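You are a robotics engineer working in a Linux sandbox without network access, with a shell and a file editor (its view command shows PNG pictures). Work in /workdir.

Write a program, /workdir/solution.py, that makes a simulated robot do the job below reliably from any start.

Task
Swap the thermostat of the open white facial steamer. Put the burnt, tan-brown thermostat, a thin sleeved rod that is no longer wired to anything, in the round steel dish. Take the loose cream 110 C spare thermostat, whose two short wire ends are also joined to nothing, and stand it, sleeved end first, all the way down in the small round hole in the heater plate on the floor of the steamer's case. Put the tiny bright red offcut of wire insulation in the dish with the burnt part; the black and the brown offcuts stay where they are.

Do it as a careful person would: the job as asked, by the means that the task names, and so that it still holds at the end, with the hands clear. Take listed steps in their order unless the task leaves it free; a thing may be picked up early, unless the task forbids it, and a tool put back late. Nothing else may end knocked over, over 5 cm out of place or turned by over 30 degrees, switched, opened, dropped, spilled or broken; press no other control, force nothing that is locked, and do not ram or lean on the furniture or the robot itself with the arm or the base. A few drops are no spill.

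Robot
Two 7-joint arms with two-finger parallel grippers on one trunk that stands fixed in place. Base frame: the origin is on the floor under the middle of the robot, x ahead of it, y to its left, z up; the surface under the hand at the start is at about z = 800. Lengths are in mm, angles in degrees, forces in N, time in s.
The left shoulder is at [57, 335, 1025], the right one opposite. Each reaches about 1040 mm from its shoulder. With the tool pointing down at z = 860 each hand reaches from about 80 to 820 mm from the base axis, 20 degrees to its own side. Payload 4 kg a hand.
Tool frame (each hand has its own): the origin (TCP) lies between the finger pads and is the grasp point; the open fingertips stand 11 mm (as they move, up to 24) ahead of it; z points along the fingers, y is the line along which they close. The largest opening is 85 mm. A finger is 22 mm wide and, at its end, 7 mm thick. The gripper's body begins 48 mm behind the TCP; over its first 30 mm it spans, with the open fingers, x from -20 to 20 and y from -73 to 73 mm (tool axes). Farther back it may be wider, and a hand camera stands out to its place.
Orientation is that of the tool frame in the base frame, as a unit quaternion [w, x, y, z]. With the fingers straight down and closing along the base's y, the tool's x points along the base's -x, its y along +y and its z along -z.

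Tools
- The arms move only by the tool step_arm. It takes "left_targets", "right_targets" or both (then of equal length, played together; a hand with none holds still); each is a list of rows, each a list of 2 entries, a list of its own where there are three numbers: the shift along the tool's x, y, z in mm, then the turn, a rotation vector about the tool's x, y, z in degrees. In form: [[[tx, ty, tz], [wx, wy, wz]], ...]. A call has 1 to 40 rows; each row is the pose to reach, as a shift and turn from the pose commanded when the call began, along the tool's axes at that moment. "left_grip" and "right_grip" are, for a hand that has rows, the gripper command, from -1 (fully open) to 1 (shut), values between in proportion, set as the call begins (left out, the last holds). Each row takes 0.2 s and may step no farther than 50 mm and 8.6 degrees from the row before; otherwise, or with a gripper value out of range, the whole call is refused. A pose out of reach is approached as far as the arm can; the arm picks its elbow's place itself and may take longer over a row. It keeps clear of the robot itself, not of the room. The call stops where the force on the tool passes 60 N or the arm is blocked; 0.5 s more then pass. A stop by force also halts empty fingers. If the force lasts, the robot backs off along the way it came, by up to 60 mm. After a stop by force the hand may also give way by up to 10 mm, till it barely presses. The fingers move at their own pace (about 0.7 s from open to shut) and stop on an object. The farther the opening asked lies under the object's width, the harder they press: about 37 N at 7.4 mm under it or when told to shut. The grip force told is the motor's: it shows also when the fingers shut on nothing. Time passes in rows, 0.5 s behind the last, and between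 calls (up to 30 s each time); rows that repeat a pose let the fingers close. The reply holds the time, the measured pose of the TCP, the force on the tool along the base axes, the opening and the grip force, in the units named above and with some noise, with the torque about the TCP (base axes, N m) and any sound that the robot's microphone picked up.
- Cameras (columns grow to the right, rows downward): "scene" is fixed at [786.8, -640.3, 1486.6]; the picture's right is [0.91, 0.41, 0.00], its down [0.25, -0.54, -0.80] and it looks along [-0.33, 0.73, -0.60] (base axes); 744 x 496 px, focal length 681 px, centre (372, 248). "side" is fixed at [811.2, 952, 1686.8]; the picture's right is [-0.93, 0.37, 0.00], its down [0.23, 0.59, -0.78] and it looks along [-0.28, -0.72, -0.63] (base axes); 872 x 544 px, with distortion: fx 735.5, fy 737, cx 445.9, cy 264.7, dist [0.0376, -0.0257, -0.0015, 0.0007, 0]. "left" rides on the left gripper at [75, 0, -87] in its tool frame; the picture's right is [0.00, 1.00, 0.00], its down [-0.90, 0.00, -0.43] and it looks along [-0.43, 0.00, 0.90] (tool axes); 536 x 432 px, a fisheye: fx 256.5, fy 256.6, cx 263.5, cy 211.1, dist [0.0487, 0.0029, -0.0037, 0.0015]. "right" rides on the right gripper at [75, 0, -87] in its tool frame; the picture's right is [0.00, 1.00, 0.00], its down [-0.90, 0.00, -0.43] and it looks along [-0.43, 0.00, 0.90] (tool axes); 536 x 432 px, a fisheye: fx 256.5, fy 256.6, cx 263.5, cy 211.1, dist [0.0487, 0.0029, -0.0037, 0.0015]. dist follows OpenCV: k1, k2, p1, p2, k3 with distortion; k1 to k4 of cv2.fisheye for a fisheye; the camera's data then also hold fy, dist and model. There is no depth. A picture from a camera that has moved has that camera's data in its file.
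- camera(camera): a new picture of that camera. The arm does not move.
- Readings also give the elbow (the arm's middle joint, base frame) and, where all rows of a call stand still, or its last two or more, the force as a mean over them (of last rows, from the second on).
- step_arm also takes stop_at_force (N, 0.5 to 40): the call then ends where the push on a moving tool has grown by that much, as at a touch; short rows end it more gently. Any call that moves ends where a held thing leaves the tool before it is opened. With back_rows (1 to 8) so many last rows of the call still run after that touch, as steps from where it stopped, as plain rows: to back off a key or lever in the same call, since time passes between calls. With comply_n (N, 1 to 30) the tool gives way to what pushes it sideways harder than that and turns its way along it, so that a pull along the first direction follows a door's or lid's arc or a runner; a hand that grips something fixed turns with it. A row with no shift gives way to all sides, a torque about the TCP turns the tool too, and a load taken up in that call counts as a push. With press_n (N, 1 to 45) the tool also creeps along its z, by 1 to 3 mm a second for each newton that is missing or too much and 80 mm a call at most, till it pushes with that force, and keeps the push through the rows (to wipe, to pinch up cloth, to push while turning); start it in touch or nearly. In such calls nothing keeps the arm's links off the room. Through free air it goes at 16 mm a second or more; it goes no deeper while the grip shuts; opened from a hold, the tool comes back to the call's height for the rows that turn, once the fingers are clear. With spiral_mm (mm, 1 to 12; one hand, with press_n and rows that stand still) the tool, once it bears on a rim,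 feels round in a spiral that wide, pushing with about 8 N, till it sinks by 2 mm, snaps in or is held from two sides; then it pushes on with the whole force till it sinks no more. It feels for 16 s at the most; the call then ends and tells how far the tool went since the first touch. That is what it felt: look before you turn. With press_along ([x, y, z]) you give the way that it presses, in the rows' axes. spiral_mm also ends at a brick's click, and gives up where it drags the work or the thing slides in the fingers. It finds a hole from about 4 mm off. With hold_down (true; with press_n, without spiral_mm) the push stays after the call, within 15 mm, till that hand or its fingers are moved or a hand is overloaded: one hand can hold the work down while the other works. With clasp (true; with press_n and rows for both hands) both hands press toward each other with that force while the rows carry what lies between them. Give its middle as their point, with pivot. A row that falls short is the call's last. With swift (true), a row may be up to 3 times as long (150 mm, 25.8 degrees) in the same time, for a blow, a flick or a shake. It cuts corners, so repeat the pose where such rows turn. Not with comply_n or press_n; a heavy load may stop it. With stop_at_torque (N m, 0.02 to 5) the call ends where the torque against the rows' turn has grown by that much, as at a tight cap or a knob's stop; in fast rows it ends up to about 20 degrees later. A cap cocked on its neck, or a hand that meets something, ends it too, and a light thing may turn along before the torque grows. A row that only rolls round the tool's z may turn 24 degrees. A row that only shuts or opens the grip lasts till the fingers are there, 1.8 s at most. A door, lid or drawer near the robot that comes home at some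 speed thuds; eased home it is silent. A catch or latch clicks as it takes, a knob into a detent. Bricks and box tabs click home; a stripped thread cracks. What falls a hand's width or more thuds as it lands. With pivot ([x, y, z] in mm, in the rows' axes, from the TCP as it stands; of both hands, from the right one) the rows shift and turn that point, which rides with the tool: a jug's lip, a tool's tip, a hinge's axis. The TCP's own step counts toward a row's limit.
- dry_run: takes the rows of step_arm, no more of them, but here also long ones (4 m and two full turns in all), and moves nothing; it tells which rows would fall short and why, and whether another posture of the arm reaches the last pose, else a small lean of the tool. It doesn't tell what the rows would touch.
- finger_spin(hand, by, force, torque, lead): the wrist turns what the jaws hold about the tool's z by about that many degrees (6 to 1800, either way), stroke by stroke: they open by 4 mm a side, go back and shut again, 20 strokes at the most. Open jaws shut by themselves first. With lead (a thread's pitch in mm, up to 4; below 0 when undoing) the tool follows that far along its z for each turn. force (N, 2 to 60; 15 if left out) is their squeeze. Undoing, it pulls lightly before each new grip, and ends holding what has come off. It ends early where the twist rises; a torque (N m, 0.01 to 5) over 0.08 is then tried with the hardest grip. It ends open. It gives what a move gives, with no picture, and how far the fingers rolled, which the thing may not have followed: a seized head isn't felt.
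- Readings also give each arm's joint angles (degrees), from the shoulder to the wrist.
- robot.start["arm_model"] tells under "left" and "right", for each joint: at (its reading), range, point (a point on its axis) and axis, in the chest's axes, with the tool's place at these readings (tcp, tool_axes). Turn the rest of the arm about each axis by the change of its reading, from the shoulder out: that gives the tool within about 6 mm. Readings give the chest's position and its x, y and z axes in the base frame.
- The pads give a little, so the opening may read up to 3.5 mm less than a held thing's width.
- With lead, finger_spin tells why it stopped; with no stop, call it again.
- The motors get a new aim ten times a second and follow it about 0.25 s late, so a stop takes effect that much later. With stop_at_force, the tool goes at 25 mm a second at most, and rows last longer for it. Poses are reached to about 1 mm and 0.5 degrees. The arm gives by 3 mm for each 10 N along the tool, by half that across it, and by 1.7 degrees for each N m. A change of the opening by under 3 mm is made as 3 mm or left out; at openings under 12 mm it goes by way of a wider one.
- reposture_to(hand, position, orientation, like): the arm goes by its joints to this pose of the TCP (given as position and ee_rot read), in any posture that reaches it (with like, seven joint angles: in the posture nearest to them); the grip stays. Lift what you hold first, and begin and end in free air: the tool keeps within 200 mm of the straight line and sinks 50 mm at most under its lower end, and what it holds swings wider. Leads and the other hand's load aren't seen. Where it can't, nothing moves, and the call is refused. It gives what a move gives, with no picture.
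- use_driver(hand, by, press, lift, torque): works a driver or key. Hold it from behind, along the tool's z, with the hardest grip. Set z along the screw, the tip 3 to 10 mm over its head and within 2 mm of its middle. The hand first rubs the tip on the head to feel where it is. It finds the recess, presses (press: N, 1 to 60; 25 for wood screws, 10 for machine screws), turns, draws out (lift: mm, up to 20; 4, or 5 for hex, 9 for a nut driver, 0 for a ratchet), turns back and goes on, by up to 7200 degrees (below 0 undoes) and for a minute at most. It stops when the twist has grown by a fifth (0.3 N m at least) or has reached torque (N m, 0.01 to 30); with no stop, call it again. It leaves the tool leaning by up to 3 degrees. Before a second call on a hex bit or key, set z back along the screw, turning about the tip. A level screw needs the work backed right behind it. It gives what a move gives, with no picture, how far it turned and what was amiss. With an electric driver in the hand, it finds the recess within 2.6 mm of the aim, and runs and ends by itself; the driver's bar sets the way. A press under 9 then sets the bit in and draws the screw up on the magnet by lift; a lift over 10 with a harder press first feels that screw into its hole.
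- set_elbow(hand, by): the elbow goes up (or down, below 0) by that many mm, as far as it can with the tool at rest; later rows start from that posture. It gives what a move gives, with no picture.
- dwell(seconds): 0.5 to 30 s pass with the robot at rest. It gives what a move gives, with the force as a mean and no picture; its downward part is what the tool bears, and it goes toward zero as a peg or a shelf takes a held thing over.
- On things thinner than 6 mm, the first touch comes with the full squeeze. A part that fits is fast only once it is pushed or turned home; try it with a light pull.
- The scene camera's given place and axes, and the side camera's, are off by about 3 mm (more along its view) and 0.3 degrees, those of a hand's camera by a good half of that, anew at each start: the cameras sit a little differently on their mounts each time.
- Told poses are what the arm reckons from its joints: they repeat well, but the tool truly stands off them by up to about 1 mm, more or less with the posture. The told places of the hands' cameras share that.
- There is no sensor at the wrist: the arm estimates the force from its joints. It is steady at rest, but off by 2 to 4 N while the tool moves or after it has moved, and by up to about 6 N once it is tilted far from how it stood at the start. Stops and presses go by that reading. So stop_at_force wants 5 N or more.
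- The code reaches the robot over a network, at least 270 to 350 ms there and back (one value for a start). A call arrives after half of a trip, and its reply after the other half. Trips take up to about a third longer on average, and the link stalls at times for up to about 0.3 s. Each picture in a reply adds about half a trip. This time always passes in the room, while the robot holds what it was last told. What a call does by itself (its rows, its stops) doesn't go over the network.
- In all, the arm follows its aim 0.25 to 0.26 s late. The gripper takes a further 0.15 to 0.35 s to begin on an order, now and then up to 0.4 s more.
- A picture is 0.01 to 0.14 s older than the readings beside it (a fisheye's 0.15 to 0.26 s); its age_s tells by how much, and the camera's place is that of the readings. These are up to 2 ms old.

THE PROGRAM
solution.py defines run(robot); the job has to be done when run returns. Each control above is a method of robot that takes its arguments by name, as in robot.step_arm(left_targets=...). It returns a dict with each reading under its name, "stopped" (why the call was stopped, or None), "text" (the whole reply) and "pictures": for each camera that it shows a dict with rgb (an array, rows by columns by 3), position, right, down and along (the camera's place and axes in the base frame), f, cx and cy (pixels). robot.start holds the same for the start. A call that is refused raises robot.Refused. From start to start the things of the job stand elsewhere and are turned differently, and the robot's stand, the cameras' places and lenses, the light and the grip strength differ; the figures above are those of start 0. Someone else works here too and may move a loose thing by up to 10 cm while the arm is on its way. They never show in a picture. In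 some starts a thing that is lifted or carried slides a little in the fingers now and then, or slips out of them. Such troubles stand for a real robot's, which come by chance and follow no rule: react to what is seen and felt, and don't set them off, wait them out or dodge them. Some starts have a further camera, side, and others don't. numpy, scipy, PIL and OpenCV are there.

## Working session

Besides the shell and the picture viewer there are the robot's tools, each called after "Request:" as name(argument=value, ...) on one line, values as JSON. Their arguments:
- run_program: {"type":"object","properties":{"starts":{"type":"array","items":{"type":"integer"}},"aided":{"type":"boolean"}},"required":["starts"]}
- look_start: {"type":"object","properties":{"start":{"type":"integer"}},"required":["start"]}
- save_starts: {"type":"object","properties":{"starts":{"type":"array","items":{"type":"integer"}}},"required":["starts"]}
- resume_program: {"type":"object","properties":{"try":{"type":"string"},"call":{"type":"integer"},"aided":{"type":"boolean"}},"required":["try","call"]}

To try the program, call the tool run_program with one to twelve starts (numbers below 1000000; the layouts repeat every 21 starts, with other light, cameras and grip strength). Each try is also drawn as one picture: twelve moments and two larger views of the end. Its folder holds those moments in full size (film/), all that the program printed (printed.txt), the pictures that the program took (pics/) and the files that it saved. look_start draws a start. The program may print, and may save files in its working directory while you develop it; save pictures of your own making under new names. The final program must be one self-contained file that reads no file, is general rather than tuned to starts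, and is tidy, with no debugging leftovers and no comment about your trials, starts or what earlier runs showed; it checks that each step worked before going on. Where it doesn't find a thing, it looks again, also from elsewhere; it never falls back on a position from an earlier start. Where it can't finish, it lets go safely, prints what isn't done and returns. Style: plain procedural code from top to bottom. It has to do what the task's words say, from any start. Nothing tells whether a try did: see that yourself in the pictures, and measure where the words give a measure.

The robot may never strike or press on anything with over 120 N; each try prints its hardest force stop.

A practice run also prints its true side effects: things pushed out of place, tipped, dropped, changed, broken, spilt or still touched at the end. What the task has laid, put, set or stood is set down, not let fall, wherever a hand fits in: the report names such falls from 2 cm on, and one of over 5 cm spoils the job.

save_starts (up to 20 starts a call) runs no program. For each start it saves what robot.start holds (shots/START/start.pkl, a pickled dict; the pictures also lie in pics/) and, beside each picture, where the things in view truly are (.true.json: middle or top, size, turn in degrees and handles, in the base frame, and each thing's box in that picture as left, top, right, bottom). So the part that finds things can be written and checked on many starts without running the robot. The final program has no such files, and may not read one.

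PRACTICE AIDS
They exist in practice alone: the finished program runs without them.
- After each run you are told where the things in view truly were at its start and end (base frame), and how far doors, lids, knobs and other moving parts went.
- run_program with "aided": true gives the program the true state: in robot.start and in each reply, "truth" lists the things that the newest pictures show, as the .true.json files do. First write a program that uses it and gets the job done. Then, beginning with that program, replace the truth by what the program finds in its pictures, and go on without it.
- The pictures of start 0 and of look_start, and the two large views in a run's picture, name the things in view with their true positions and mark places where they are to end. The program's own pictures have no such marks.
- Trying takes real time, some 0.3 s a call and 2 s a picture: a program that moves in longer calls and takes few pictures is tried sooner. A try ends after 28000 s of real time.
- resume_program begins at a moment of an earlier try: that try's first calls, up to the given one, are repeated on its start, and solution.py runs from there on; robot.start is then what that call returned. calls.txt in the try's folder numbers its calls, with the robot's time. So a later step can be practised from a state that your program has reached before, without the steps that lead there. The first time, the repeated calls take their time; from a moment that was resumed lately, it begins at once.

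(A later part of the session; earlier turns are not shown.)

Request:
run_program(starts=[300011,311222,322433,333644,344855,356066,367277,378488,389699,400910,412121,423332])

```text
start 300011: the program ran to its end; ended at 164 s after 73 calls; force stops 0; side effects: none; picture: runs/034_start300011/film.png
truly, at the start (base frame, mm): burnt thermostat middle [769.0, 220.0, 809.0], turned -90.0 degrees; steel parts dish middle [354.0, 267.0, 821.0], turned 85.0 degrees; spare thermostat middle [480.0, -181.0, 804.0], turned 0.0 degrees; heater hole top [723.0, -40.0, 819.0], turned -90.0 degrees; insulation offcut middle [500.0, -50.0, 802.0], turned -90.0 degrees; heat knob middle [595.0, -74.0, 889.0], turned to 35.0 degrees (shut -35.0, open 35.0); steamer power switch middle [592.0, -19.0, 884.0], turned to -25.0 degrees (shut -25.0, open 25.0); white switch lead middle [655.0, 13.0, 900.0]; arm set screw middle [691.0, -92.0, 886.0], turned to 0.0 degrees (shut 0.0, open 540.0); wired thermostat middle [646.0, -82.0, 844.0], turned 177.0 degrees; front strap screw middle [671.0, -98.0, 860.0], turned to 0.0 degrees (shut 0.0, open 540.0); thermostat lead middle [664.0, -54.0, 861.0]; thermostat lead middle [649.0, -30.0, 842.0]; red wire splice middle [705.0, -48.0, 882.0], turned 106.0 degrees; white lamp lead middle [669.0, 26.0, 881.0]; red wire middle [696.0, -10.0, 884.0]
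truly, at the end (base frame, mm): burnt thermostat middle [349.0, 286.0, 818.0], turned -90.0 degrees; steel parts dish middle [354.0, 267.0, 821.0], turned 85.0 degrees; spare thermostat middle [723.0, -40.0, 850.0], turned 10.0 degrees; heater hole top [723.0, -40.0, 819.0], turned -90.0 degrees; insulation offcut middle [354.0, 245.0, 816.0], turned -90.0 degrees; steamer cord middle [593.0, 441.0, 807.0]; pliers middle [609.0, -568.0, 808.0], turned -15.0 degrees; fuse test button middle [644.0, 630.0, 831.0], slid to -0.0 (shut 0.0, open 2.0); insulation offcut middle [645.0, -445.0, 802.0], turned 110.0 degrees; blackened fuse middle [670.0, 420.0, 803.0], turned -11.0 degrees; fuse tester middle [680.0, 630.0, 818.0], turned -90.0 degrees; steam nozzle middle [695.0, -300.0, 870.0], turned to 0.0 degrees (shut 0.0, open 90.0); insulating tape middle [715.0, -660.0, 809.0], turned -20.0 degrees; steamer plug middle [786.0, 485.0, 818.0], turned -90.0 degrees; insulating tape middle [700.0, 285.0, 814.0], turned 50.0 degrees; insulation offcut middle [765.0, 390.0, 802.0], turned 75.0 degrees
truly, parts that move: heat knob turns from -35 (shut) to 35 (open) degrees: 35 at the start, 35 to 35 on the way, 35 at the end; steamer power switch turns from -25 (shut) to 25 (open) degrees: -25 at the start, -25 to -25 on the way, -25 at the end; arm set screw turns from 0 (shut) to 540 (open) degrees: 0 at the start, 0 to 0 on the way, 0 at the end; front strap screw turns from 0 (shut) to 540 (open) degrees: 0 at the start, 0 to 0 on the way, 0 at the end; steam nozzle turns from 0 (shut) to 90 (open) degrees: -0 at the start, -0 to -0 on the way, 0 at the end; rear strap screw turns from 0 (shut) to 540 (open) degrees: 0 at the start, 0 to 0 on the way, 0 at the end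; nose plate screw turns from 0 (shut) to 540 (open) degrees: 0 at the start, 0 to 0 on the way, 0 at the end; fuse test button slides from 0 (shut) to 2 (open) mm: -0 at the start, -0 to -0 on the way, -0 at the end
Done: burnt thermostat and red offcut in the dish, spare in the hole.

start 311222: the program ran to its end; ended at 161 s after 73 calls; force stops 0; side effects: none; picture: runs/034_start311222/film.png
truly, at the start (base frame, mm): burnt thermostat middle [769.0, 220.0, 809.0], turned -90.0 degrees; steel parts dish middle [408.0, 319.0, 821.0], turned 15.0 degrees; spare thermostat middle [480.0, -181.0, 804.0], turned 0.0 degrees; heater hole top [723.0, -40.0, 819.0], turned -90.0 degrees; insulation offcut middle [500.0, -50.0, 802.0], turned -90.0 degrees; heat knob middle [595.0, -74.0, 889.0], turned to 35.0 degrees (shut -35.0, open 35.0); steamer power switch middle [592.0, -19.0, 884.0], turned to -25.0 degrees (shut -25.0, open 25.0); white switch lead middle [655.0, 13.0, 900.0]; wired thermostat middle [646.0, -82.0, 844.0], turned 177.0 degrees; thermostat lead middle [664.0, -54.0, 861.0]; steamer cord middle [593.0, 441.0, 807.0]; insulating tape middle [700.0, 285.0, 814.0], turned 50.0 degrees; thermostat lead middle [649.0, -30.0, 842.0]; red wire splice middle [705.0, -48.0, 882.0], turned 106.0 degrees; white lamp lead middle [669.0, 26.0, 881.0]; red wire middle [696.0, -10.0, 884.0]
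truly, at the end (base frame, mm): burnt thermostat middle [405.0, 338.0, 818.0], turned -90.0 degrees; steel parts dish middle [408.0, 319.0, 821.0], turned 15.0 degrees; spare thermostat middle [724.0, -39.0, 850.0], turned 10.0 degrees; heater hole top [723.0, -40.0, 819.0], turned -90.0 degrees; insulation offcut middle [409.0, 296.0, 816.0], turned -91.0 degrees; steamer cord middle [593.0, 441.0, 807.0]; pliers middle [609.0, -568.0, 808.0], turned -15.0 degrees; fuse test button middle [644.0, 630.0, 831.0], slid to -0.0 (shut 0.0, open 2.0); insulation offcut middle [645.0, -445.0, 802.0], turned 110.0 degrees; blackened fuse middle [670.0, 420.0, 803.0], turned -11.0 degrees; fuse tester middle [680.0, 630.0, 818.0], turned -90.0 degrees; steam nozzle middle [695.0, -300.0, 870.0], turned to 0.0 degrees (shut 0.0, open 90.0); insulating tape middle [715.0, -660.0, 809.0], turned -20.0 degrees; steamer plug middle [786.0, 485.0, 818.0], turned -90.0 degrees; insulating tape middle [700.0, 285.0, 814.0], turned 50.0 degrees
truly, parts that move: heat knob turns from -35 (shut) to 35 (open) degrees: 35 at the start, 35 to 35 on the way, 35 at the end; steamer power switch turns from -25 (shut) to 25 (open) degrees: -25 at the start, -25 to -25 on the way, -25 at the end; steam nozzle turns from 0 (shut) to 90 (open) degrees: -0 at the start, -0 to -0 on the way, 0 at the end; fuse test button slides from 0 (shut) to 2 (open) mm: -0 at the start, -0 to -0 on the way, -0 at the end; arm set screw turns from 0 (shut) to 540 (open) degrees: 0 at the start, 0 to 0 on the way, 0 at the end; rear strap screw turns from 0 (shut) to 540 (open) degrees: 0 at the start, 0 to 0 on the way, 0 at the end; nose plate screw turns from 0 (shut) to 540 (open) degrees: 0 at the start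, 0 to 0 on the way, 0 at the end
Done: burnt thermostat and red offcut in the dish, spare in the hole.

start 322433: the program ran to its end; ended at 164 s after 74 calls; force stops 0; side effects: none; picture: runs/034_start322433/film.png
truly, at the start (base frame, mm): burnt thermostat middle [769.0, 220.0, 809.0], turned -90.0 degrees; steel parts dish middle [322.0, 322.0, 821.0], turned 2.0 degrees; spare thermostat middle [480.0, -181.0, 804.0], turned 0.0 degrees; heater hole top [723.0, -40.0, 819.0], turned -90.0 degrees; insulation offcut middle [500.0, -50.0, 802.0], turned -90.0 degrees; heat knob middle [595.0, -74.0, 889.0], turned to 35.0 degrees (shut -35.0, open 35.0); steamer power switch middle [592.0, -19.0, 884.0], turned to -25.0 degrees (shut -25.0, open 25.0); white switch lead middle [655.0, 13.0, 900.0]; wired thermostat middle [646.0, -82.0, 844.0], turned 177.0 degrees; thermostat lead middle [664.0, -54.0, 861.0]; thermostat lead middle [649.0, -30.0, 842.0]; red wire splice middle [705.0, -48.0, 882.0], turned 106.0 degrees; white lamp lead middle [669.0, 26.0, 881.0]; red wire middle [696.0, -10.0, 884.0]; facial steamer middle [695.0, -58.0, 875.0], turned -90.0 degrees; brown wire splice middle [669.0, -35.0, 842.0], turned 16.0 degrees
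truly, at the end (base frame, mm): burnt thermostat middle [328.0, 342.0, 818.0], turned -120.0 degrees; steel parts dish middle [322.0, 322.0, 821.0], turned 2.0 degrees; spare thermostat middle [723.0, -40.0, 850.0], turned 10.0 degrees; heater hole top [723.0, -40.0, 819.0], turned -90.0 degrees; insulation offcut middle [317.0, 307.0, 816.0], turned -90.0 degrees; steamer cord middle [593.0, 441.0, 807.0]; pliers middle [609.0, -568.0, 808.0], turned -15.0 degrees; fuse test button middle [644.0, 630.0, 831.0], slid to -0.0 (shut 0.0, open 2.0); insulation offcut middle [645.0, -445.0, 802.0], turned 110.0 degrees; blackened fuse middle [670.0, 420.0, 803.0], turned -11.0 degrees; fuse tester middle [680.0, 630.0, 818.0], turned -90.0 degrees; steam nozzle middle [695.0, -300.0, 870.0], turned to 0.0 degrees (shut 0.0, open 90.0); insulating tape middle [715.0, -660.0, 809.0], turned -20.0 degrees; steamer plug middle [786.0, 485.0, 818.0], turned -90.0 degrees; insulating tape middle [700.0, 285.0, 814.0], turned 50.0 degrees
truly, parts that move: heat knob turns from -35 (shut) to 35 (open) degrees: 35 at the start, 35 to 35 on the way, 35 at the end; steamer power switch turns from -25 (shut) to 25 (open) degrees: -25 at the start, -25 to -25 on the way, -25 at the end; steam nozzle turns from 0 (shut) to 90 (open) degrees: -0 at the start, -0 to -0 on the way, 0 at the end; fuse test button slides from 0 (shut) to 2 (open) mm: -0 at the start, -0 to -0 on the way, -0 at the end; arm set screw turns from 0 (shut) to 540 (open) degrees: 0 at the start, 0 to 0 on the way, 0 at the end; rear strap screw turns from 0 (shut) to 540 (open) degrees: 0 at the start, 0 to 0 on the way, 0 at the end; nose plate screw turns from 0 (shut) to 540 (open) degrees: 0 at the start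, 0 to 0 on the way, 0 at the end
Done: burnt thermostat and red offcut in the dish, spare in the hole.

start 333644: the program ran to its end; ended at 160 s after 73 calls; force stops 0; side effects: none; picture: runs/034_start333644/film.png
truly, at the start (base frame, mm): burnt thermostat middle [769.0, 220.0, 809.0], turned -90.0 degrees; steel parts dish middle [353.0, 261.0, 821.0], turned -73.0 degrees; spare thermostat middle [480.0, -181.0, 804.0], turned 0.0 degrees; heater hole top [723.0, -40.0, 819.0], turned -90.0 degrees; insulation offcut middle [500.0, -50.0, 802.0], turned -90.0 degrees; heat knob middle [595.0, -74.0, 889.0], turned to 35.0 degrees (shut -35.0, open 35.0); steamer power switch middle [592.0, -19.0, 884.0], turned to -25.0 degrees (shut -25.0, open 25.0); white switch lead middle [655.0, 13.0, 900.0]; wired thermostat middle [646.0, -82.0, 844.0], turned 177.0 degrees; arm set screw middle [691.0, -92.0, 886.0], turned to 0.0 degrees (shut 0.0, open 540.0); thermostat lead middle [664.0, -54.0, 861.0]; thermostat lead middle [649.0, -30.0, 842.0]; red wire splice middle [705.0, -48.0, 882.0], turned 106.0 degrees; white lamp lead middle [669.0, 26.0, 881.0]; red wire middle [696.0, -10.0, 884.0]; brown wire splice middle [669.0, -35.0, 842.0], turned 16.0 degrees
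truly, at the end (base frame, mm): burnt thermostat middle [351.0, 281.0, 818.0], turned -90.0 degrees; steel parts dish middle [353.0, 261.0, 821.0], turned -73.0 degrees; spare thermostat middle [722.0, -40.0, 850.0], turned 10.0 degrees; heater hole top [723.0, -40.0, 819.0], turned -90.0 degrees; insulation offcut middle [353.0, 241.0, 816.0], turned -90.0 degrees; steamer cord middle [593.0, 441.0, 807.0]; pliers middle [609.0, -568.0, 808.0], turned -15.0 degrees; fuse test button middle [644.0, 630.0, 831.0], slid to -0.0 (shut 0.0, open 2.0); insulation offcut middle [645.0, -445.0, 802.0], turned 110.0 degrees; blackened fuse middle [670.0, 420.0, 803.0], turned -11.0 degrees; fuse tester middle [680.0, 630.0, 818.0], turned -90.0 degrees; steam nozzle middle [695.0, -300.0, 870.0], turned to 0.0 degrees (shut 0.0, open 90.0); insulating tape middle [715.0, -660.0, 809.0], turned -20.0 degrees; steamer plug middle [786.0, 485.0, 818.0], turned -90.0 degrees; insulating tape middle [700.0, 285.0, 814.0], turned 50.0 degrees
truly, parts that move: heat knob turns from -35 (shut) to 35 (open) degrees: 35 at the start, 35 to 35 on the way, 35 at the end; steamer power switch turns from -25 (shut) to 25 (open) degrees: -25 at the start, -25 to -25 on the way, -25 at the end; arm set screw turns from 0 (shut) to 540 (open) degrees: 0 at the start, 0 to 0 on the way, 0 at the end; steam nozzle turns from 0 (shut) to 90 (open) degrees: -0 at the start, -0 to -0 on the way, 0 at the end; rear strap screw turns from 0 (shut) to 540 (open) degrees: 0 at the start, 0 to 0 on the way, 0 at the end; nose plate screw turns from 0 (shut) to 540 (open) degrees: 0 at the start, 0 to 0 on the way, 0 at the end; fuse test button slides from 0 (shut) to 2 (open) mm: -0 at the start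, -0 to -0 on the way, -0 at the end
Done: burnt thermostat and red offcut in the dish, spare in the hole.

start 344855: the program ran to its end; ended at 164 s after 73 calls; force stops 0; side effects: none; picture: runs/034_start344855/film.png
truly, at the start (base frame, mm): burnt thermostat middle [769.0, 220.0, 809.0], turned -90.0 degrees; steel parts dish middle [357.0, 208.0, 821.0], turned 43.0 degrees; spare thermostat middle [480.0, -181.0, 804.0], turned 0.0 degrees; heater hole top [723.0, -40.0, 819.0], turned -90.0 degrees; insulation offcut middle [500.0, -50.0, 802.0], turned -90.0 degrees; heat knob middle [595.0, -74.0, 889.0], turned to 35.0 degrees (shut -35.0, open 35.0); steamer power switch middle [592.0, -19.0, 884.0], turned to -25.0 degrees (shut -25.0, open 25.0); white switch lead middle [655.0, 13.0, 900.0]; white lamp lead middle [669.0, 26.0, 881.0]; brown wire middle [669.0, 5.0, 851.0]; red wire middle [696.0, -10.0, 884.0]; blue wire middle [711.0, 14.0, 871.0]; wired thermostat middle [646.0, -82.0, 844.0], turned 177.0 degrees; thermostat lead middle [649.0, -30.0, 842.0]; earth wire middle [683.0, 4.0, 846.0]; insulating tape middle [700.0, 285.0, 814.0], turned 50.0 degrees
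truly, at the end (base frame, mm): burnt thermostat middle [353.0, 228.0, 818.0], turned -90.0 degrees; steel parts dish middle [357.0, 208.0, 821.0], turned 43.0 degrees; spare thermostat middle [723.0, -39.0, 850.0], turned 11.0 degrees; heater hole top [723.0, -40.0, 819.0], turned -90.0 degrees; insulation offcut middle [357.0, 189.0, 816.0], turned -90.0 degrees; steamer cord middle [593.0, 441.0, 807.0]; pliers middle [609.0, -568.0, 808.0], turned -15.0 degrees; fuse test button middle [644.0, 630.0, 831.0], slid to -0.0 (shut 0.0, open 2.0); insulation offcut middle [645.0, -445.0, 802.0], turned 110.0 degrees; blackened fuse middle [670.0, 420.0, 803.0], turned -11.0 degrees; fuse tester middle [680.0, 630.0, 818.0], turned -90.0 degrees; steam nozzle middle [695.0, -300.0, 870.0], turned to 0.0 degrees (shut 0.0, open 90.0); insulating tape middle [715.0, -660.0, 809.0], turned -20.0 degrees; steamer plug middle [786.0, 485.0, 818.0], turned -90.0 degrees; insulating tape middle [700.0, 285.0, 814.0], turned 50.0 degrees
truly, parts that move: heat knob turns from -35 (shut) to 35 (open) degrees: 35 at the start, 35 to 35 on the way, 35 at the end; steamer power switch turns from -25 (shut) to 25 (open) degrees: -25 at the start, -25 to -25 on the way, -25 at the end; nose plate screw turns from 0 (shut) to 540 (open) degrees: 0 at the start, 0 to 0 on the way, 0 at the end; steam nozzle turns from 0 (shut) to 90 (open) degrees: -0 at the start, -0 to -0 on the way, 0 at the end; arm set screw turns from 0 (shut) to 540 (open) degrees: 0 at the start, 0 to 0 on the way, 0 at the end; front strap screw turns from 0 (shut) to 540 (open) degrees: 0 at the start, 0 to 0 on the way, 0 at the end; rear strap screw turns from 0 (shut) to 540 (open) degrees: 0 at the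 start, 0 to 0 on the way, 0 at the end; fuse test button slides from 0 (shut) to 2 (open) mm: -0 at the start, -0 to -0 on the way, -0 at the end
Done: burnt thermostat and red offcut in the dish, spare in the hole.

start 356066: the program ran to its end; ended at 165 s after 73 calls; force stops 0; side effects: none; picture: runs/034_start356066/film.png
truly, at the start (base frame, mm): burnt thermostat middle [769.0, 170.0, 809.0], turned -90.0 degrees; steel parts dish middle [365.0, 365.0, 821.0], turned -24.0 degrees; spare thermostat middle [480.0, -231.0, 804.0], turned 0.0 degrees; insulation offcut middle [500.0, -100.0, 802.0], turned -90.0 degrees; heat knob middle [595.0, -124.0, 889.0], turned to 35.0 degrees (shut -35.0, open 35.0); steamer power switch middle [592.0, -69.0, 884.0], turned to -25.0 degrees (shut -25.0, open 25.0); white switch lead middle [655.0, -37.0, 900.0]; steamer cord middle [593.0, 391.0, 807.0]; white lamp lead middle [669.0, -24.0, 881.0]; insulating tape middle [700.0, 235.0, 814.0], turned 50.0 degrees; brown wire middle [669.0, -45.0, 851.0]; blackened fuse middle [670.0, 370.0, 803.0], turned -11.0 degrees; thermostat lead middle [664.0, -104.0, 861.0]; wired thermostat middle [646.0, -132.0, 844.0], turned 177.0 degrees; red wire middle [696.0, -60.0, 884.0]; thermostat lead middle [649.0, -80.0, 842.0]
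truly, at the end (base frame, mm): burnt thermostat middle [359.0, 382.0, 818.0], turned -90.0 degrees; steel parts dish middle [365.0, 365.0, 821.0], turned -24.0 degrees; spare thermostat middle [723.0, -89.0, 850.0], turned 9.0 degrees; insulation offcut middle [364.0, 344.0, 816.0], turned -90.0 degrees; fuse test button middle [644.0, 580.0, 831.0], slid to -0.0 (shut 0.0, open 2.0); steamer cord middle [593.0, 391.0, 807.0]; pliers middle [609.0, -618.0, 808.0], turned -15.0 degrees; insulation offcut middle [645.0, -495.0, 802.0], turned 110.0 degrees; steam nozzle middle [695.0, -349.0, 870.0], turned to 0.0 degrees (shut 0.0, open 90.0); fuse tester middle [680.0, 580.0, 818.0], turned -90.0 degrees; blackened fuse middle [670.0, 370.0, 803.0], turned -11.0 degrees; steamer plug middle [786.0, 435.0, 818.0], turned -90.0 degrees; insulating tape middle [715.0, -710.0, 809.0], turned -20.0 degrees; insulating tape middle [700.0, 235.0, 814.0], turned 50.0 degrees; heat knob middle [595.0, -124.0, 889.0], turned to 35.0 degrees (shut -35.0, open 35.0)
truly, parts that move: heat knob turns from -35 (shut) to 35 (open) degrees: 35 at the start, 35 to 35 on the way, 35 at the end; steamer power switch turns from -25 (shut) to 25 (open) degrees: -25 at the start, -25 to -25 on the way, -25 at the end; arm set screw turns from 0 (shut) to 540 (open) degrees: 0 at the start, 0 to 0 on the way, 0 at the end; steam nozzle turns from 0 (shut) to 90 (open) degrees: -0 at the start, -0 to -0 on the way, 0 at the end; fuse test button slides from 0 (shut) to 2 (open) mm: -0 at the start, -0 to -0 on the way, -0 at the end; rear strap screw turns from 0 (shut) to 540 (open) degrees: 0 at the start, 0 to 0 on the way, 0 at the end; corner plate screw turns from 0 (shut) to 540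 (open) degrees: 0 at the start, 0 to 0 on the way, 0 at the end
Done: burnt thermostat and red offcut in the dish, spare in the hole.

start 367277: the program ran to its end; ended at 165 s after 74 calls; force stops 0; side effects: none; picture: runs/034_start367277/film.png
truly, at the start (base frame, mm): burnt thermostat middle [719.0, 170.0, 809.0], turned -90.0 degrees; steel parts dish middle [334.0, 136.0, 821.0], turned -107.0 degrees; spare thermostat middle [430.0, -231.0, 804.0], turned 0.0 degrees; insulation offcut middle [450.0, -100.0, 802.0], turned -90.0 degrees; heat knob middle [545.0, -124.0, 889.0], turned to 35.0 degrees (shut -35.0, open 35.0); steamer power switch middle [542.0, -69.0, 884.0], turned to -25.0 degrees (shut -25.0, open 25.0); white switch lead middle [605.0, -37.0, 900.0]; white lamp lead middle [619.0, -24.0, 881.0]; insulating tape middle [650.0, 235.0, 814.0], turned 50.0 degrees; red wire splice middle [655.0, -98.0, 882.0], turned 106.0 degrees; steamer cord middle [543.0, 391.0, 807.0]; red wire middle [646.0, -60.0, 884.0]; facial steamer middle [645.0, -108.0, 875.0], turned -90.0 degrees; steam nozzle middle [645.0, -350.0, 870.0], turned to -0.0 degrees (shut 0.0, open 90.0); brown wire middle [619.0, -45.0, 851.0]; blackened fuse middle [620.0, 370.0, 803.0], turned -11.0 degrees
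truly, at the end (base frame, mm): burnt thermostat middle [330.0, 157.0, 818.0], turned -90.0 degrees; steel parts dish middle [334.0, 136.0, 821.0], turned -107.0 degrees; spare thermostat middle [672.0, -90.0, 850.0], turned 11.0 degrees; insulation offcut middle [340.0, 112.0, 816.0], turned -90.0 degrees; fuse test button middle [594.0, 580.0, 831.0], slid to -0.0 (shut 0.0, open 2.0); steamer cord middle [543.0, 391.0, 807.0]; insulation offcut middle [595.0, -495.0, 802.0], turned 110.0 degrees; pliers middle [559.0, -618.0, 808.0], turned -15.0 degrees; steam nozzle middle [645.0, -350.0, 870.0], turned to 0.0 degrees (shut 0.0, open 90.0); fuse tester middle [630.0, 580.0, 818.0], turned -90.0 degrees; blackened fuse middle [620.0, 370.0, 803.0], turned -11.0 degrees; steamer plug middle [736.0, 435.0, 818.0], turned -90.0 degrees; insulating tape middle [665.0, -710.0, 809.0], turned -20.0 degrees; insulation offcut middle [715.0, 340.0, 802.0], turned 75.0 degrees; insulating tape middle [650.0, 235.0, 814.0], turned 50.0 degrees; outlet breaker middle [827.0, 506.0, 846.0], turned to 25.0 degrees (shut -25.0, open 25.0)
truly, parts that move: heat knob turns from -35 (shut) to 35 (open) degrees: 35 at the start, 35 to 35 on the way, 35 at the end; steamer power switch turns from -25 (shut) to 25 (open) degrees: -25 at the start, -25 to -25 on the way, -25 at the end; steam nozzle turns from 0 (shut) to 90 (open) degrees: -0 at the start, -0 to -0 on the way, 0 at the end; arm set screw turns from 0 (shut) to 540 (open) degrees: 0 at the start, 0 to 0 on the way, 0 at the end; front strap screw turns from 0 (shut) to 540 (open) degrees: 0 at the start, 0 to 0 on the way, 0 at the end; rear strap screw turns from 0 (shut) to 540 (open) degrees: 0 at the start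, 0 to 0 on the way, 0 at the end; nose plate screw turns from 0 (shut) to 540 (open) degrees: 0 at the start, 0 to 0 on the way, 0 at the end; corner plate screw turns from 0 (shut) to 540 (open) degrees: 0 at the start, 0 to 0 on the way, 0 at the end
Done: burnt thermostat and red offcut in the dish, spare in the hole.

start 378488: the program ran to its end; ended at 161 s after 73 calls; force stops 0; side effects: none; picture: runs/034_start378488/film.png
truly, at the start (base frame, mm): burnt thermostat middle [769.0, 220.0, 809.0], turned -90.0 degrees; steel parts dish middle [354.0, 267.0, 821.0], turned 85.0 degrees; spare thermostat middle [480.0, -181.0, 804.0], turned 0.0 degrees; heater hole top [723.0, -40.0, 819.0], turned -90.0 degrees; insulation offcut middle [500.0, -50.0, 802.0], turned -90.0 degrees; heat knob middle [595.0, -74.0, 889.0], turned to 35.0 degrees (shut -35.0, open 35.0); steamer power switch middle [592.0, -19.0, 884.0], turned to -25.0 degrees (shut -25.0, open 25.0); wired thermostat middle [646.0, -82.0, 844.0], turned 177.0 degrees; arm set screw middle [691.0, -92.0, 886.0], turned to 0.0 degrees (shut 0.0, open 540.0); white switch lead middle [655.0, 13.0, 900.0]; thermostat lead middle [664.0, -54.0, 861.0]; thermostat lead middle [649.0, -30.0, 842.0]; red wire splice middle [705.0, -48.0, 882.0], turned 106.0 degrees; facial steamer middle [695.0, -58.0, 875.0], turned -90.0 degrees; steam nozzle middle [695.0, -300.0, 870.0], turned to -0.0 degrees (shut 0.0, open 90.0); white lamp lead middle [669.0, 26.0, 881.0]
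truly, at the end (base frame, mm): burnt thermostat middle [345.0, 287.0, 818.0], turned -90.0 degrees; steel parts dish middle [354.0, 267.0, 821.0], turned 85.0 degrees; spare thermostat middle [723.0, -39.0, 850.0], turned 10.0 degrees; heater hole top [723.0, -40.0, 819.0], turned -90.0 degrees; insulation offcut middle [358.0, 247.0, 816.0], turned -90.0 degrees; steamer cord middle [593.0, 441.0, 807.0]; pliers middle [609.0, -568.0, 808.0], turned -15.0 degrees; fuse test button middle [644.0, 630.0, 831.0], slid to -0.0 (shut 0.0, open 2.0); insulation offcut middle [645.0, -445.0, 802.0], turned 110.0 degrees; blackened fuse middle [670.0, 420.0, 803.0], turned -11.0 degrees; fuse tester middle [680.0, 630.0, 818.0], turned -90.0 degrees; steam nozzle middle [695.0, -300.0, 870.0], turned to 0.0 degrees (shut 0.0, open 90.0); insulating tape middle [715.0, -660.0, 809.0], turned -20.0 degrees; steamer plug middle [786.0, 485.0, 818.0], turned -90.0 degrees; insulating tape middle [700.0, 285.0, 814.0], turned 50.0 degrees; insulation offcut middle [765.0, 390.0, 802.0], turned 75.0 degrees
truly, parts that move: heat knob turns from -35 (shut) to 35 (open) degrees: 35 at the start, 35 to 35 on the way, 35 at the end; steamer power switch turns from -25 (shut) to 25 (open) degrees: -25 at the start, -25 to -25 on the way, -25 at the end; arm set screw turns from 0 (shut) to 540 (open) degrees: 0 at the start, 0 to 0 on the way, 0 at the end; steam nozzle turns from 0 (shut) to 90 (open) degrees: -0 at the start, -0 to -0 on the way, 0 at the end; rear strap screw turns from 0 (shut) to 540 (open) degrees: 0 at the start, 0 to 0 on the way, 0 at the end; nose plate screw turns from 0 (shut) to 540 (open) degrees: 0 at the start, 0 to 0 on the way, 0 at the end;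 fuse test button slides from 0 (shut) to 2 (open) mm: -0 at the start, -0 to -0 on the way, -0 at the end
Done: burnt thermostat and red offcut in the dish, spare in the hole.

start 389699: the program ran to its end; ended at 161 s after 73 calls; force stops 0; side effects: none; picture: runs/034_start389699/film.png
truly, at the start (base frame, mm): burnt thermostat middle [769.0, 220.0, 809.0], turned -90.0 degrees; steel parts dish middle [408.0, 319.0, 821.0], turned 15.0 degrees; spare thermostat middle [480.0, -181.0, 804.0], turned 0.0 degrees; heater hole top [723.0, -40.0, 819.0], turned -90.0 degrees; insulation offcut middle [500.0, -50.0, 802.0], turned -90.0 degrees; heat knob middle [595.0, -74.0, 889.0], turned to 35.0 degrees (shut -35.0, open 35.0); steamer power switch middle [592.0, -19.0, 884.0], turned to -25.0 degrees (shut -25.0, open 25.0); white switch lead middle [655.0, 13.0, 900.0]; wired thermostat middle [646.0, -82.0, 844.0], turned 177.0 degrees; thermostat lead middle [664.0, -54.0, 861.0]; white lamp lead middle [669.0, 26.0, 881.0]; steamer cord middle [593.0, 441.0, 807.0]; thermostat lead middle [649.0, -30.0, 842.0]; red wire splice middle [705.0, -48.0, 882.0], turned 106.0 degrees; red wire middle [696.0, -10.0, 884.0]
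truly, at the end (base frame, mm): burnt thermostat middle [401.0, 337.0, 818.0], turned -90.0 degrees; steel parts dish middle [408.0, 319.0, 821.0], turned 15.0 degrees; spare thermostat middle [722.0, -39.0, 850.0], turned 10.0 degrees; heater hole top [723.0, -40.0, 819.0], turned -90.0 degrees; insulation offcut middle [407.0, 298.0, 816.0], turned -91.0 degrees; steamer cord middle [593.0, 441.0, 807.0]; pliers middle [609.0, -568.0, 808.0], turned -15.0 degrees; fuse test button middle [644.0, 630.0, 831.0], slid to -0.0 (shut 0.0, open 2.0); insulation offcut middle [645.0, -445.0, 802.0], turned 110.0 degrees; blackened fuse middle [670.0, 420.0, 803.0], turned -11.0 degrees; fuse tester middle [680.0, 630.0, 818.0], turned -90.0 degrees; steam nozzle middle [695.0, -300.0, 870.0], turned to 0.0 degrees (shut 0.0, open 90.0); insulating tape middle [715.0, -660.0, 809.0], turned -20.0 degrees; steamer plug middle [786.0, 485.0, 818.0], turned -90.0 degrees; insulating tape middle [700.0, 285.0, 814.0], turned 50.0 degrees
truly, parts that move: heat knob turns from -35 (shut) to 35 (open) degrees: 35 at the start, 35 to 35 on the way, 35 at the end; steamer power switch turns from -25 (shut) to 25 (open) degrees: -25 at the start, -25 to -25 on the way, -25 at the end; steam nozzle turns from 0 (shut) to 90 (open) degrees: -0 at the start, -0 to -0 on the way, 0 at the end; fuse test button slides from 0 (shut) to 2 (open) mm: -0 at the start, -0 to -0 on the way, -0 at the end; arm set screw turns from 0 (shut) to 540 (open) degrees: 0 at the start, 0 to 0 on the way, 0 at the end; rear strap screw turns from 0 (shut) to 540 (open) degrees: 0 at the start, 0 to 0 on the way, 0 at the end
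Done: burnt thermostat and red offcut in the dish, spare in the hole.

start 400910: the program ran to its end; ended at 162 s after 73 calls; force stops 0; side effects: none; picture: runs/034_start400910/film.png
truly, at the start (base frame, mm): burnt thermostat middle [769.0, 220.0, 809.0], turned -90.0 degrees; steel parts dish middle [322.0, 322.0, 821.0], turned 2.0 degrees; spare thermostat middle [480.0, -181.0, 804.0], turned 0.0 degrees; heater hole top [723.0, -40.0, 819.0], turned -90.0 degrees; heat knob middle [595.0, -74.0, 889.0], turned to 35.0 degrees (shut -35.0, open 35.0); steamer power switch middle [592.0, -19.0, 884.0], turned to -25.0 degrees (shut -25.0, open 25.0); white switch lead middle [655.0, 13.0, 900.0]; arm set screw middle [691.0, -92.0, 886.0], turned to 0.0 degrees (shut 0.0, open 540.0); front strap screw middle [671.0, -98.0, 860.0], turned to 0.0 degrees (shut 0.0, open 540.0); wired thermostat middle [646.0, -82.0, 844.0], turned 177.0 degrees; thermostat lead middle [664.0, -54.0, 861.0]; red wire splice middle [705.0, -48.0, 882.0], turned 106.0 degrees; thermostat lead middle [649.0, -30.0, 842.0]; white lamp lead middle [669.0, 26.0, 881.0]; red wire middle [696.0, -10.0, 884.0]; facial steamer middle [695.0, -58.0, 875.0], turned -90.0 degrees
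truly, at the end (base frame, mm): burnt thermostat middle [328.0, 340.0, 818.0], turned -120.0 degrees; steel parts dish middle [322.0, 322.0, 821.0], turned 2.0 degrees; spare thermostat middle [722.0, -40.0, 850.0], turned 10.0 degrees; heater hole top [723.0, -40.0, 819.0], turned -90.0 degrees; insulation offcut middle [316.0, 304.0, 816.0], turned -89.0 degrees; steamer cord middle [593.0, 441.0, 807.0]; pliers middle [609.0, -568.0, 808.0], turned -15.0 degrees; fuse test button middle [644.0, 630.0, 831.0], slid to -0.0 (shut 0.0, open 2.0); insulation offcut middle [645.0, -445.0, 802.0], turned 110.0 degrees; blackened fuse middle [670.0, 420.0, 803.0], turned -11.0 degrees; fuse tester middle [680.0, 630.0, 818.0], turned -90.0 degrees; steam nozzle middle [695.0, -300.0, 870.0], turned to 0.0 degrees (shut 0.0, open 90.0); insulating tape middle [715.0, -660.0, 809.0], turned -20.0 degrees; steamer plug middle [786.0, 485.0, 818.0], turned -90.0 degrees; insulating tape middle [700.0, 285.0, 814.0], turned 50.0 degrees
truly, parts that move: heat knob turns from -35 (shut) to 35 (open) degrees: 35 at the start, 35 to 35 on the way, 35 at the end; steamer power switch turns from -25 (shut) to 25 (open) degrees: -25 at the start, -25 to -25 on the way, -25 at the end; arm set screw turns from 0 (shut) to 540 (open) degrees: 0 at the start, 0 to 0 on the way, 0 at the end; front strap screw turns from 0 (shut) to 540 (open) degrees: 0 at the start, 0 to 0 on the way, 0 at the end; steam nozzle turns from 0 (shut) to 90 (open) degrees: -0 at the start, -0 to -0 on the way, 0 at the end; rear strap screw turns from 0 (shut) to 540 (open) degrees: 0 at the start, 0 to 0 on the way, 0 at the end; fuse test button slides from 0 (shut) to 2 (open) mm: -0 at the start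, -0 to -0 on the way, -0 at the end; nose plate screw turns from 0 (shut) to 540 (open) degrees: 0 at the start, 0 to 0 on the way, 0 at the end
Done: burnt thermostat and red offcut in the dish, spare in the hole.

start 412121: the program ran to its end; ended at 156 s after 73 calls; force stops 0; side effects: none; picture: runs/034_start412121/film.png
truly, at the start (base frame, mm): burnt thermostat middle [769.0, 220.0, 809.0], turned -90.0 degrees; steel parts dish middle [353.0, 261.0, 821.0], turned -73.0 degrees; spare thermostat middle [480.0, -181.0, 804.0], turned 0.0 degrees; heater hole top [723.0, -40.0, 819.0], turned -90.0 degrees; insulation offcut middle [500.0, -50.0, 802.0], turned -90.0 degrees; heat knob middle [595.0, -74.0, 889.0], turned to 35.0 degrees (shut -35.0, open 35.0); steamer power switch middle [592.0, -19.0, 884.0], turned to -25.0 degrees (shut -25.0, open 25.0); white switch lead middle [655.0, 13.0, 900.0]; wired thermostat middle [646.0, -82.0, 844.0], turned 177.0 degrees; thermostat lead middle [664.0, -54.0, 861.0]; arm set screw middle [691.0, -91.0, 886.0], turned to 0.0 degrees (shut 0.0, open 540.0); front strap screw middle [671.0, -98.0, 860.0], turned to 0.0 degrees (shut 0.0, open 540.0); thermostat lead middle [649.0, -30.0, 842.0]; white lamp lead middle [669.0, 26.0, 881.0]; red wire splice middle [705.0, -48.0, 882.0], turned 106.0 degrees; red wire middle [696.0, -10.0, 884.0]
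truly, at the end (base frame, mm): burnt thermostat middle [347.0, 280.0, 818.0], turned -90.0 degrees; steel parts dish middle [353.0, 261.0, 821.0], turned -73.0 degrees; spare thermostat middle [722.0, -40.0, 850.0], turned 10.0 degrees; heater hole top [723.0, -40.0, 819.0], turned -90.0 degrees; insulation offcut middle [357.0, 244.0, 816.0], turned -90.0 degrees; steamer cord middle [593.0, 441.0, 807.0]; pliers middle [609.0, -568.0, 808.0], turned -15.0 degrees; fuse test button middle [644.0, 630.0, 831.0], slid to -0.0 (shut 0.0, open 2.0); insulation offcut middle [645.0, -445.0, 802.0], turned 110.0 degrees; blackened fuse middle [670.0, 420.0, 803.0], turned -11.0 degrees; fuse tester middle [680.0, 630.0, 818.0], turned -90.0 degrees; steam nozzle middle [695.0, -300.0, 870.0], turned to 0.0 degrees (shut 0.0, open 90.0); insulating tape middle [715.0, -660.0, 809.0], turned -20.0 degrees; steamer plug middle [786.0, 485.0, 818.0], turned -90.0 degrees; insulating tape middle [700.0, 285.0, 814.0], turned 50.0 degrees
truly, parts that move: heat knob turns from -35 (shut) to 35 (open) degrees: 35 at the start, 35 to 35 on the way, 35 at the end; steamer power switch turns from -25 (shut) to 25 (open) degrees: -25 at the start, -25 to -25 on the way, -25 at the end; arm set screw turns from 0 (shut) to 540 (open) degrees: 0 at the start, 0 to 0 on the way, 0 at the end; front strap screw turns from 0 (shut) to 540 (open) degrees: 0 at the start, 0 to 0 on the way, 0 at the end; steam nozzle turns from 0 (shut) to 90 (open) degrees: -0 at the start, -0 to -0 on the way, 0 at the end; rear strap screw turns from 0 (shut) to 540 (open) degrees: 0 at the start, 0 to 0 on the way, 0 at the end; fuse test button slides from 0 (shut) to 2 (open) mm: -0 at the start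, -0 to -0 on the way, -0 at the end
Done: burnt thermostat and red offcut in the dish, spare in the hole.

start 423332: the program ran to its end; ended at 155 s after 73 calls; force stops 0; side effects: none; picture: runs/034_start423332/film.png
truly, at the start (base frame, mm): burnt thermostat middle [769.0, 220.0, 809.0], turned -90.0 degrees; steel parts dish middle [357.0, 208.0, 821.0], turned 43.0 degrees; spare thermostat middle [480.0, -181.0, 804.0], turned 0.0 degrees; heater hole top [723.0, -40.0, 819.0], turned -90.0 degrees; insulation offcut middle [500.0, -50.0, 802.0], turned -90.0 degrees; heat knob middle [595.0, -74.0, 889.0], turned to 35.0 degrees (shut -35.0, open 35.0); steamer power switch middle [592.0, -19.0, 884.0], turned to -25.0 degrees (shut -25.0, open 25.0); wired thermostat middle [646.0, -82.0, 844.0], turned 177.0 degrees; thermostat lead middle [664.0, -54.0, 861.0]; white switch lead middle [655.0, 13.0, 900.0]; thermostat lead middle [649.0, -30.0, 842.0]; steam nozzle middle [695.0, -300.0, 870.0], turned to -0.0 degrees (shut 0.0, open 90.0); red wire splice middle [705.0, -48.0, 882.0], turned 106.0 degrees; facial steamer middle [695.0, -57.0, 875.0], turned -90.0 degrees; brown wire splice middle [669.0, -35.0, 842.0], turned 16.0 degrees; red wire middle [696.0, -10.0, 884.0]
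truly, at the end (base frame, mm): burnt thermostat middle [351.0, 228.0, 818.0], turned -91.0 degrees; steel parts dish middle [357.0, 208.0, 821.0], turned 43.0 degrees; spare thermostat middle [723.0, -39.0, 850.0], turned 10.0 degrees; heater hole top [723.0, -40.0, 819.0], turned -90.0 degrees; insulation offcut middle [356.0, 188.0, 816.0], turned -91.0 degrees; steamer cord middle [593.0, 441.0, 807.0]; pliers middle [609.0, -568.0, 808.0], turned -15.0 degrees; fuse test button middle [644.0, 630.0, 831.0], slid to -0.0 (shut 0.0, open 2.0); insulation offcut middle [645.0, -445.0, 802.0], turned 110.0 degrees; blackened fuse middle [670.0, 420.0, 803.0], turned -11.0 degrees; fuse tester middle [680.0, 630.0, 818.0], turned -90.0 degrees; steam nozzle middle [695.0, -300.0, 870.0], turned to 0.0 degrees (shut 0.0, open 90.0); insulating tape middle [715.0, -660.0, 809.0], turned -20.0 degrees; steamer plug middle [786.0, 485.0, 818.0], turned -90.0 degrees; insulating tape middle [700.0, 285.0, 814.0], turned 50.0 degrees
truly, parts that move: heat knob turns from -35 (shut) to 35 (open) degrees: 35 at the start, 35 to 35 on the way, 35 at the end; steamer power switch turns from -25 (shut) to 25 (open) degrees: -25 at the start, -25 to -25 on the way, -25 at the end; steam nozzle turns from 0 (shut) to 90 (open) degrees: -0 at the start, -0 to -0 on the way, 0 at the end; arm set screw turns from 0 (shut) to 540 (open) degrees: 0 at the start, 0 to 0 on the way, 0 at the end; rear strap screw turns from 0 (shut) to 540 (open) degrees: 0 at the start, 0 to 0 on the way, 0 at the end; nose plate screw turns from 0 (shut) to 540 (open) degrees: 0 at the start, 0 to 0 on the way, 0 at the end; corner plate screw turns from 0 (shut) to 540 (open) degrees: 0 at the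 start, 0 to 0 on the way, 0 at the end; fuse test button slides from 0 (shut) to 2 (open) mm: -0 at the start, -0 to -0 on the way, -0 at the end
Done: burnt thermostat and red offcut in the dish, spare in the hole.
```

```bash
cd /workdir; python3 -c "
a=[300011,311222,322433,333644,344855,356066,367277,378488,389699,400910,412121,423332]
r=sorted({x%21 for x in a}); print(r)
import random; random.seed(5); out=[]
for k in [k for k in range(21) if k not in r]: out.append(random.randrange(40000,47000)*21+k)
print(out)"
```

```text
[2, 5, 8, 11, 14, 17, 20]
[947142, 883933, 967599, 901681, 976800, 958783, 984762, 967291, 952173, 931195, 844992, 984580, 920112, 973495]
```

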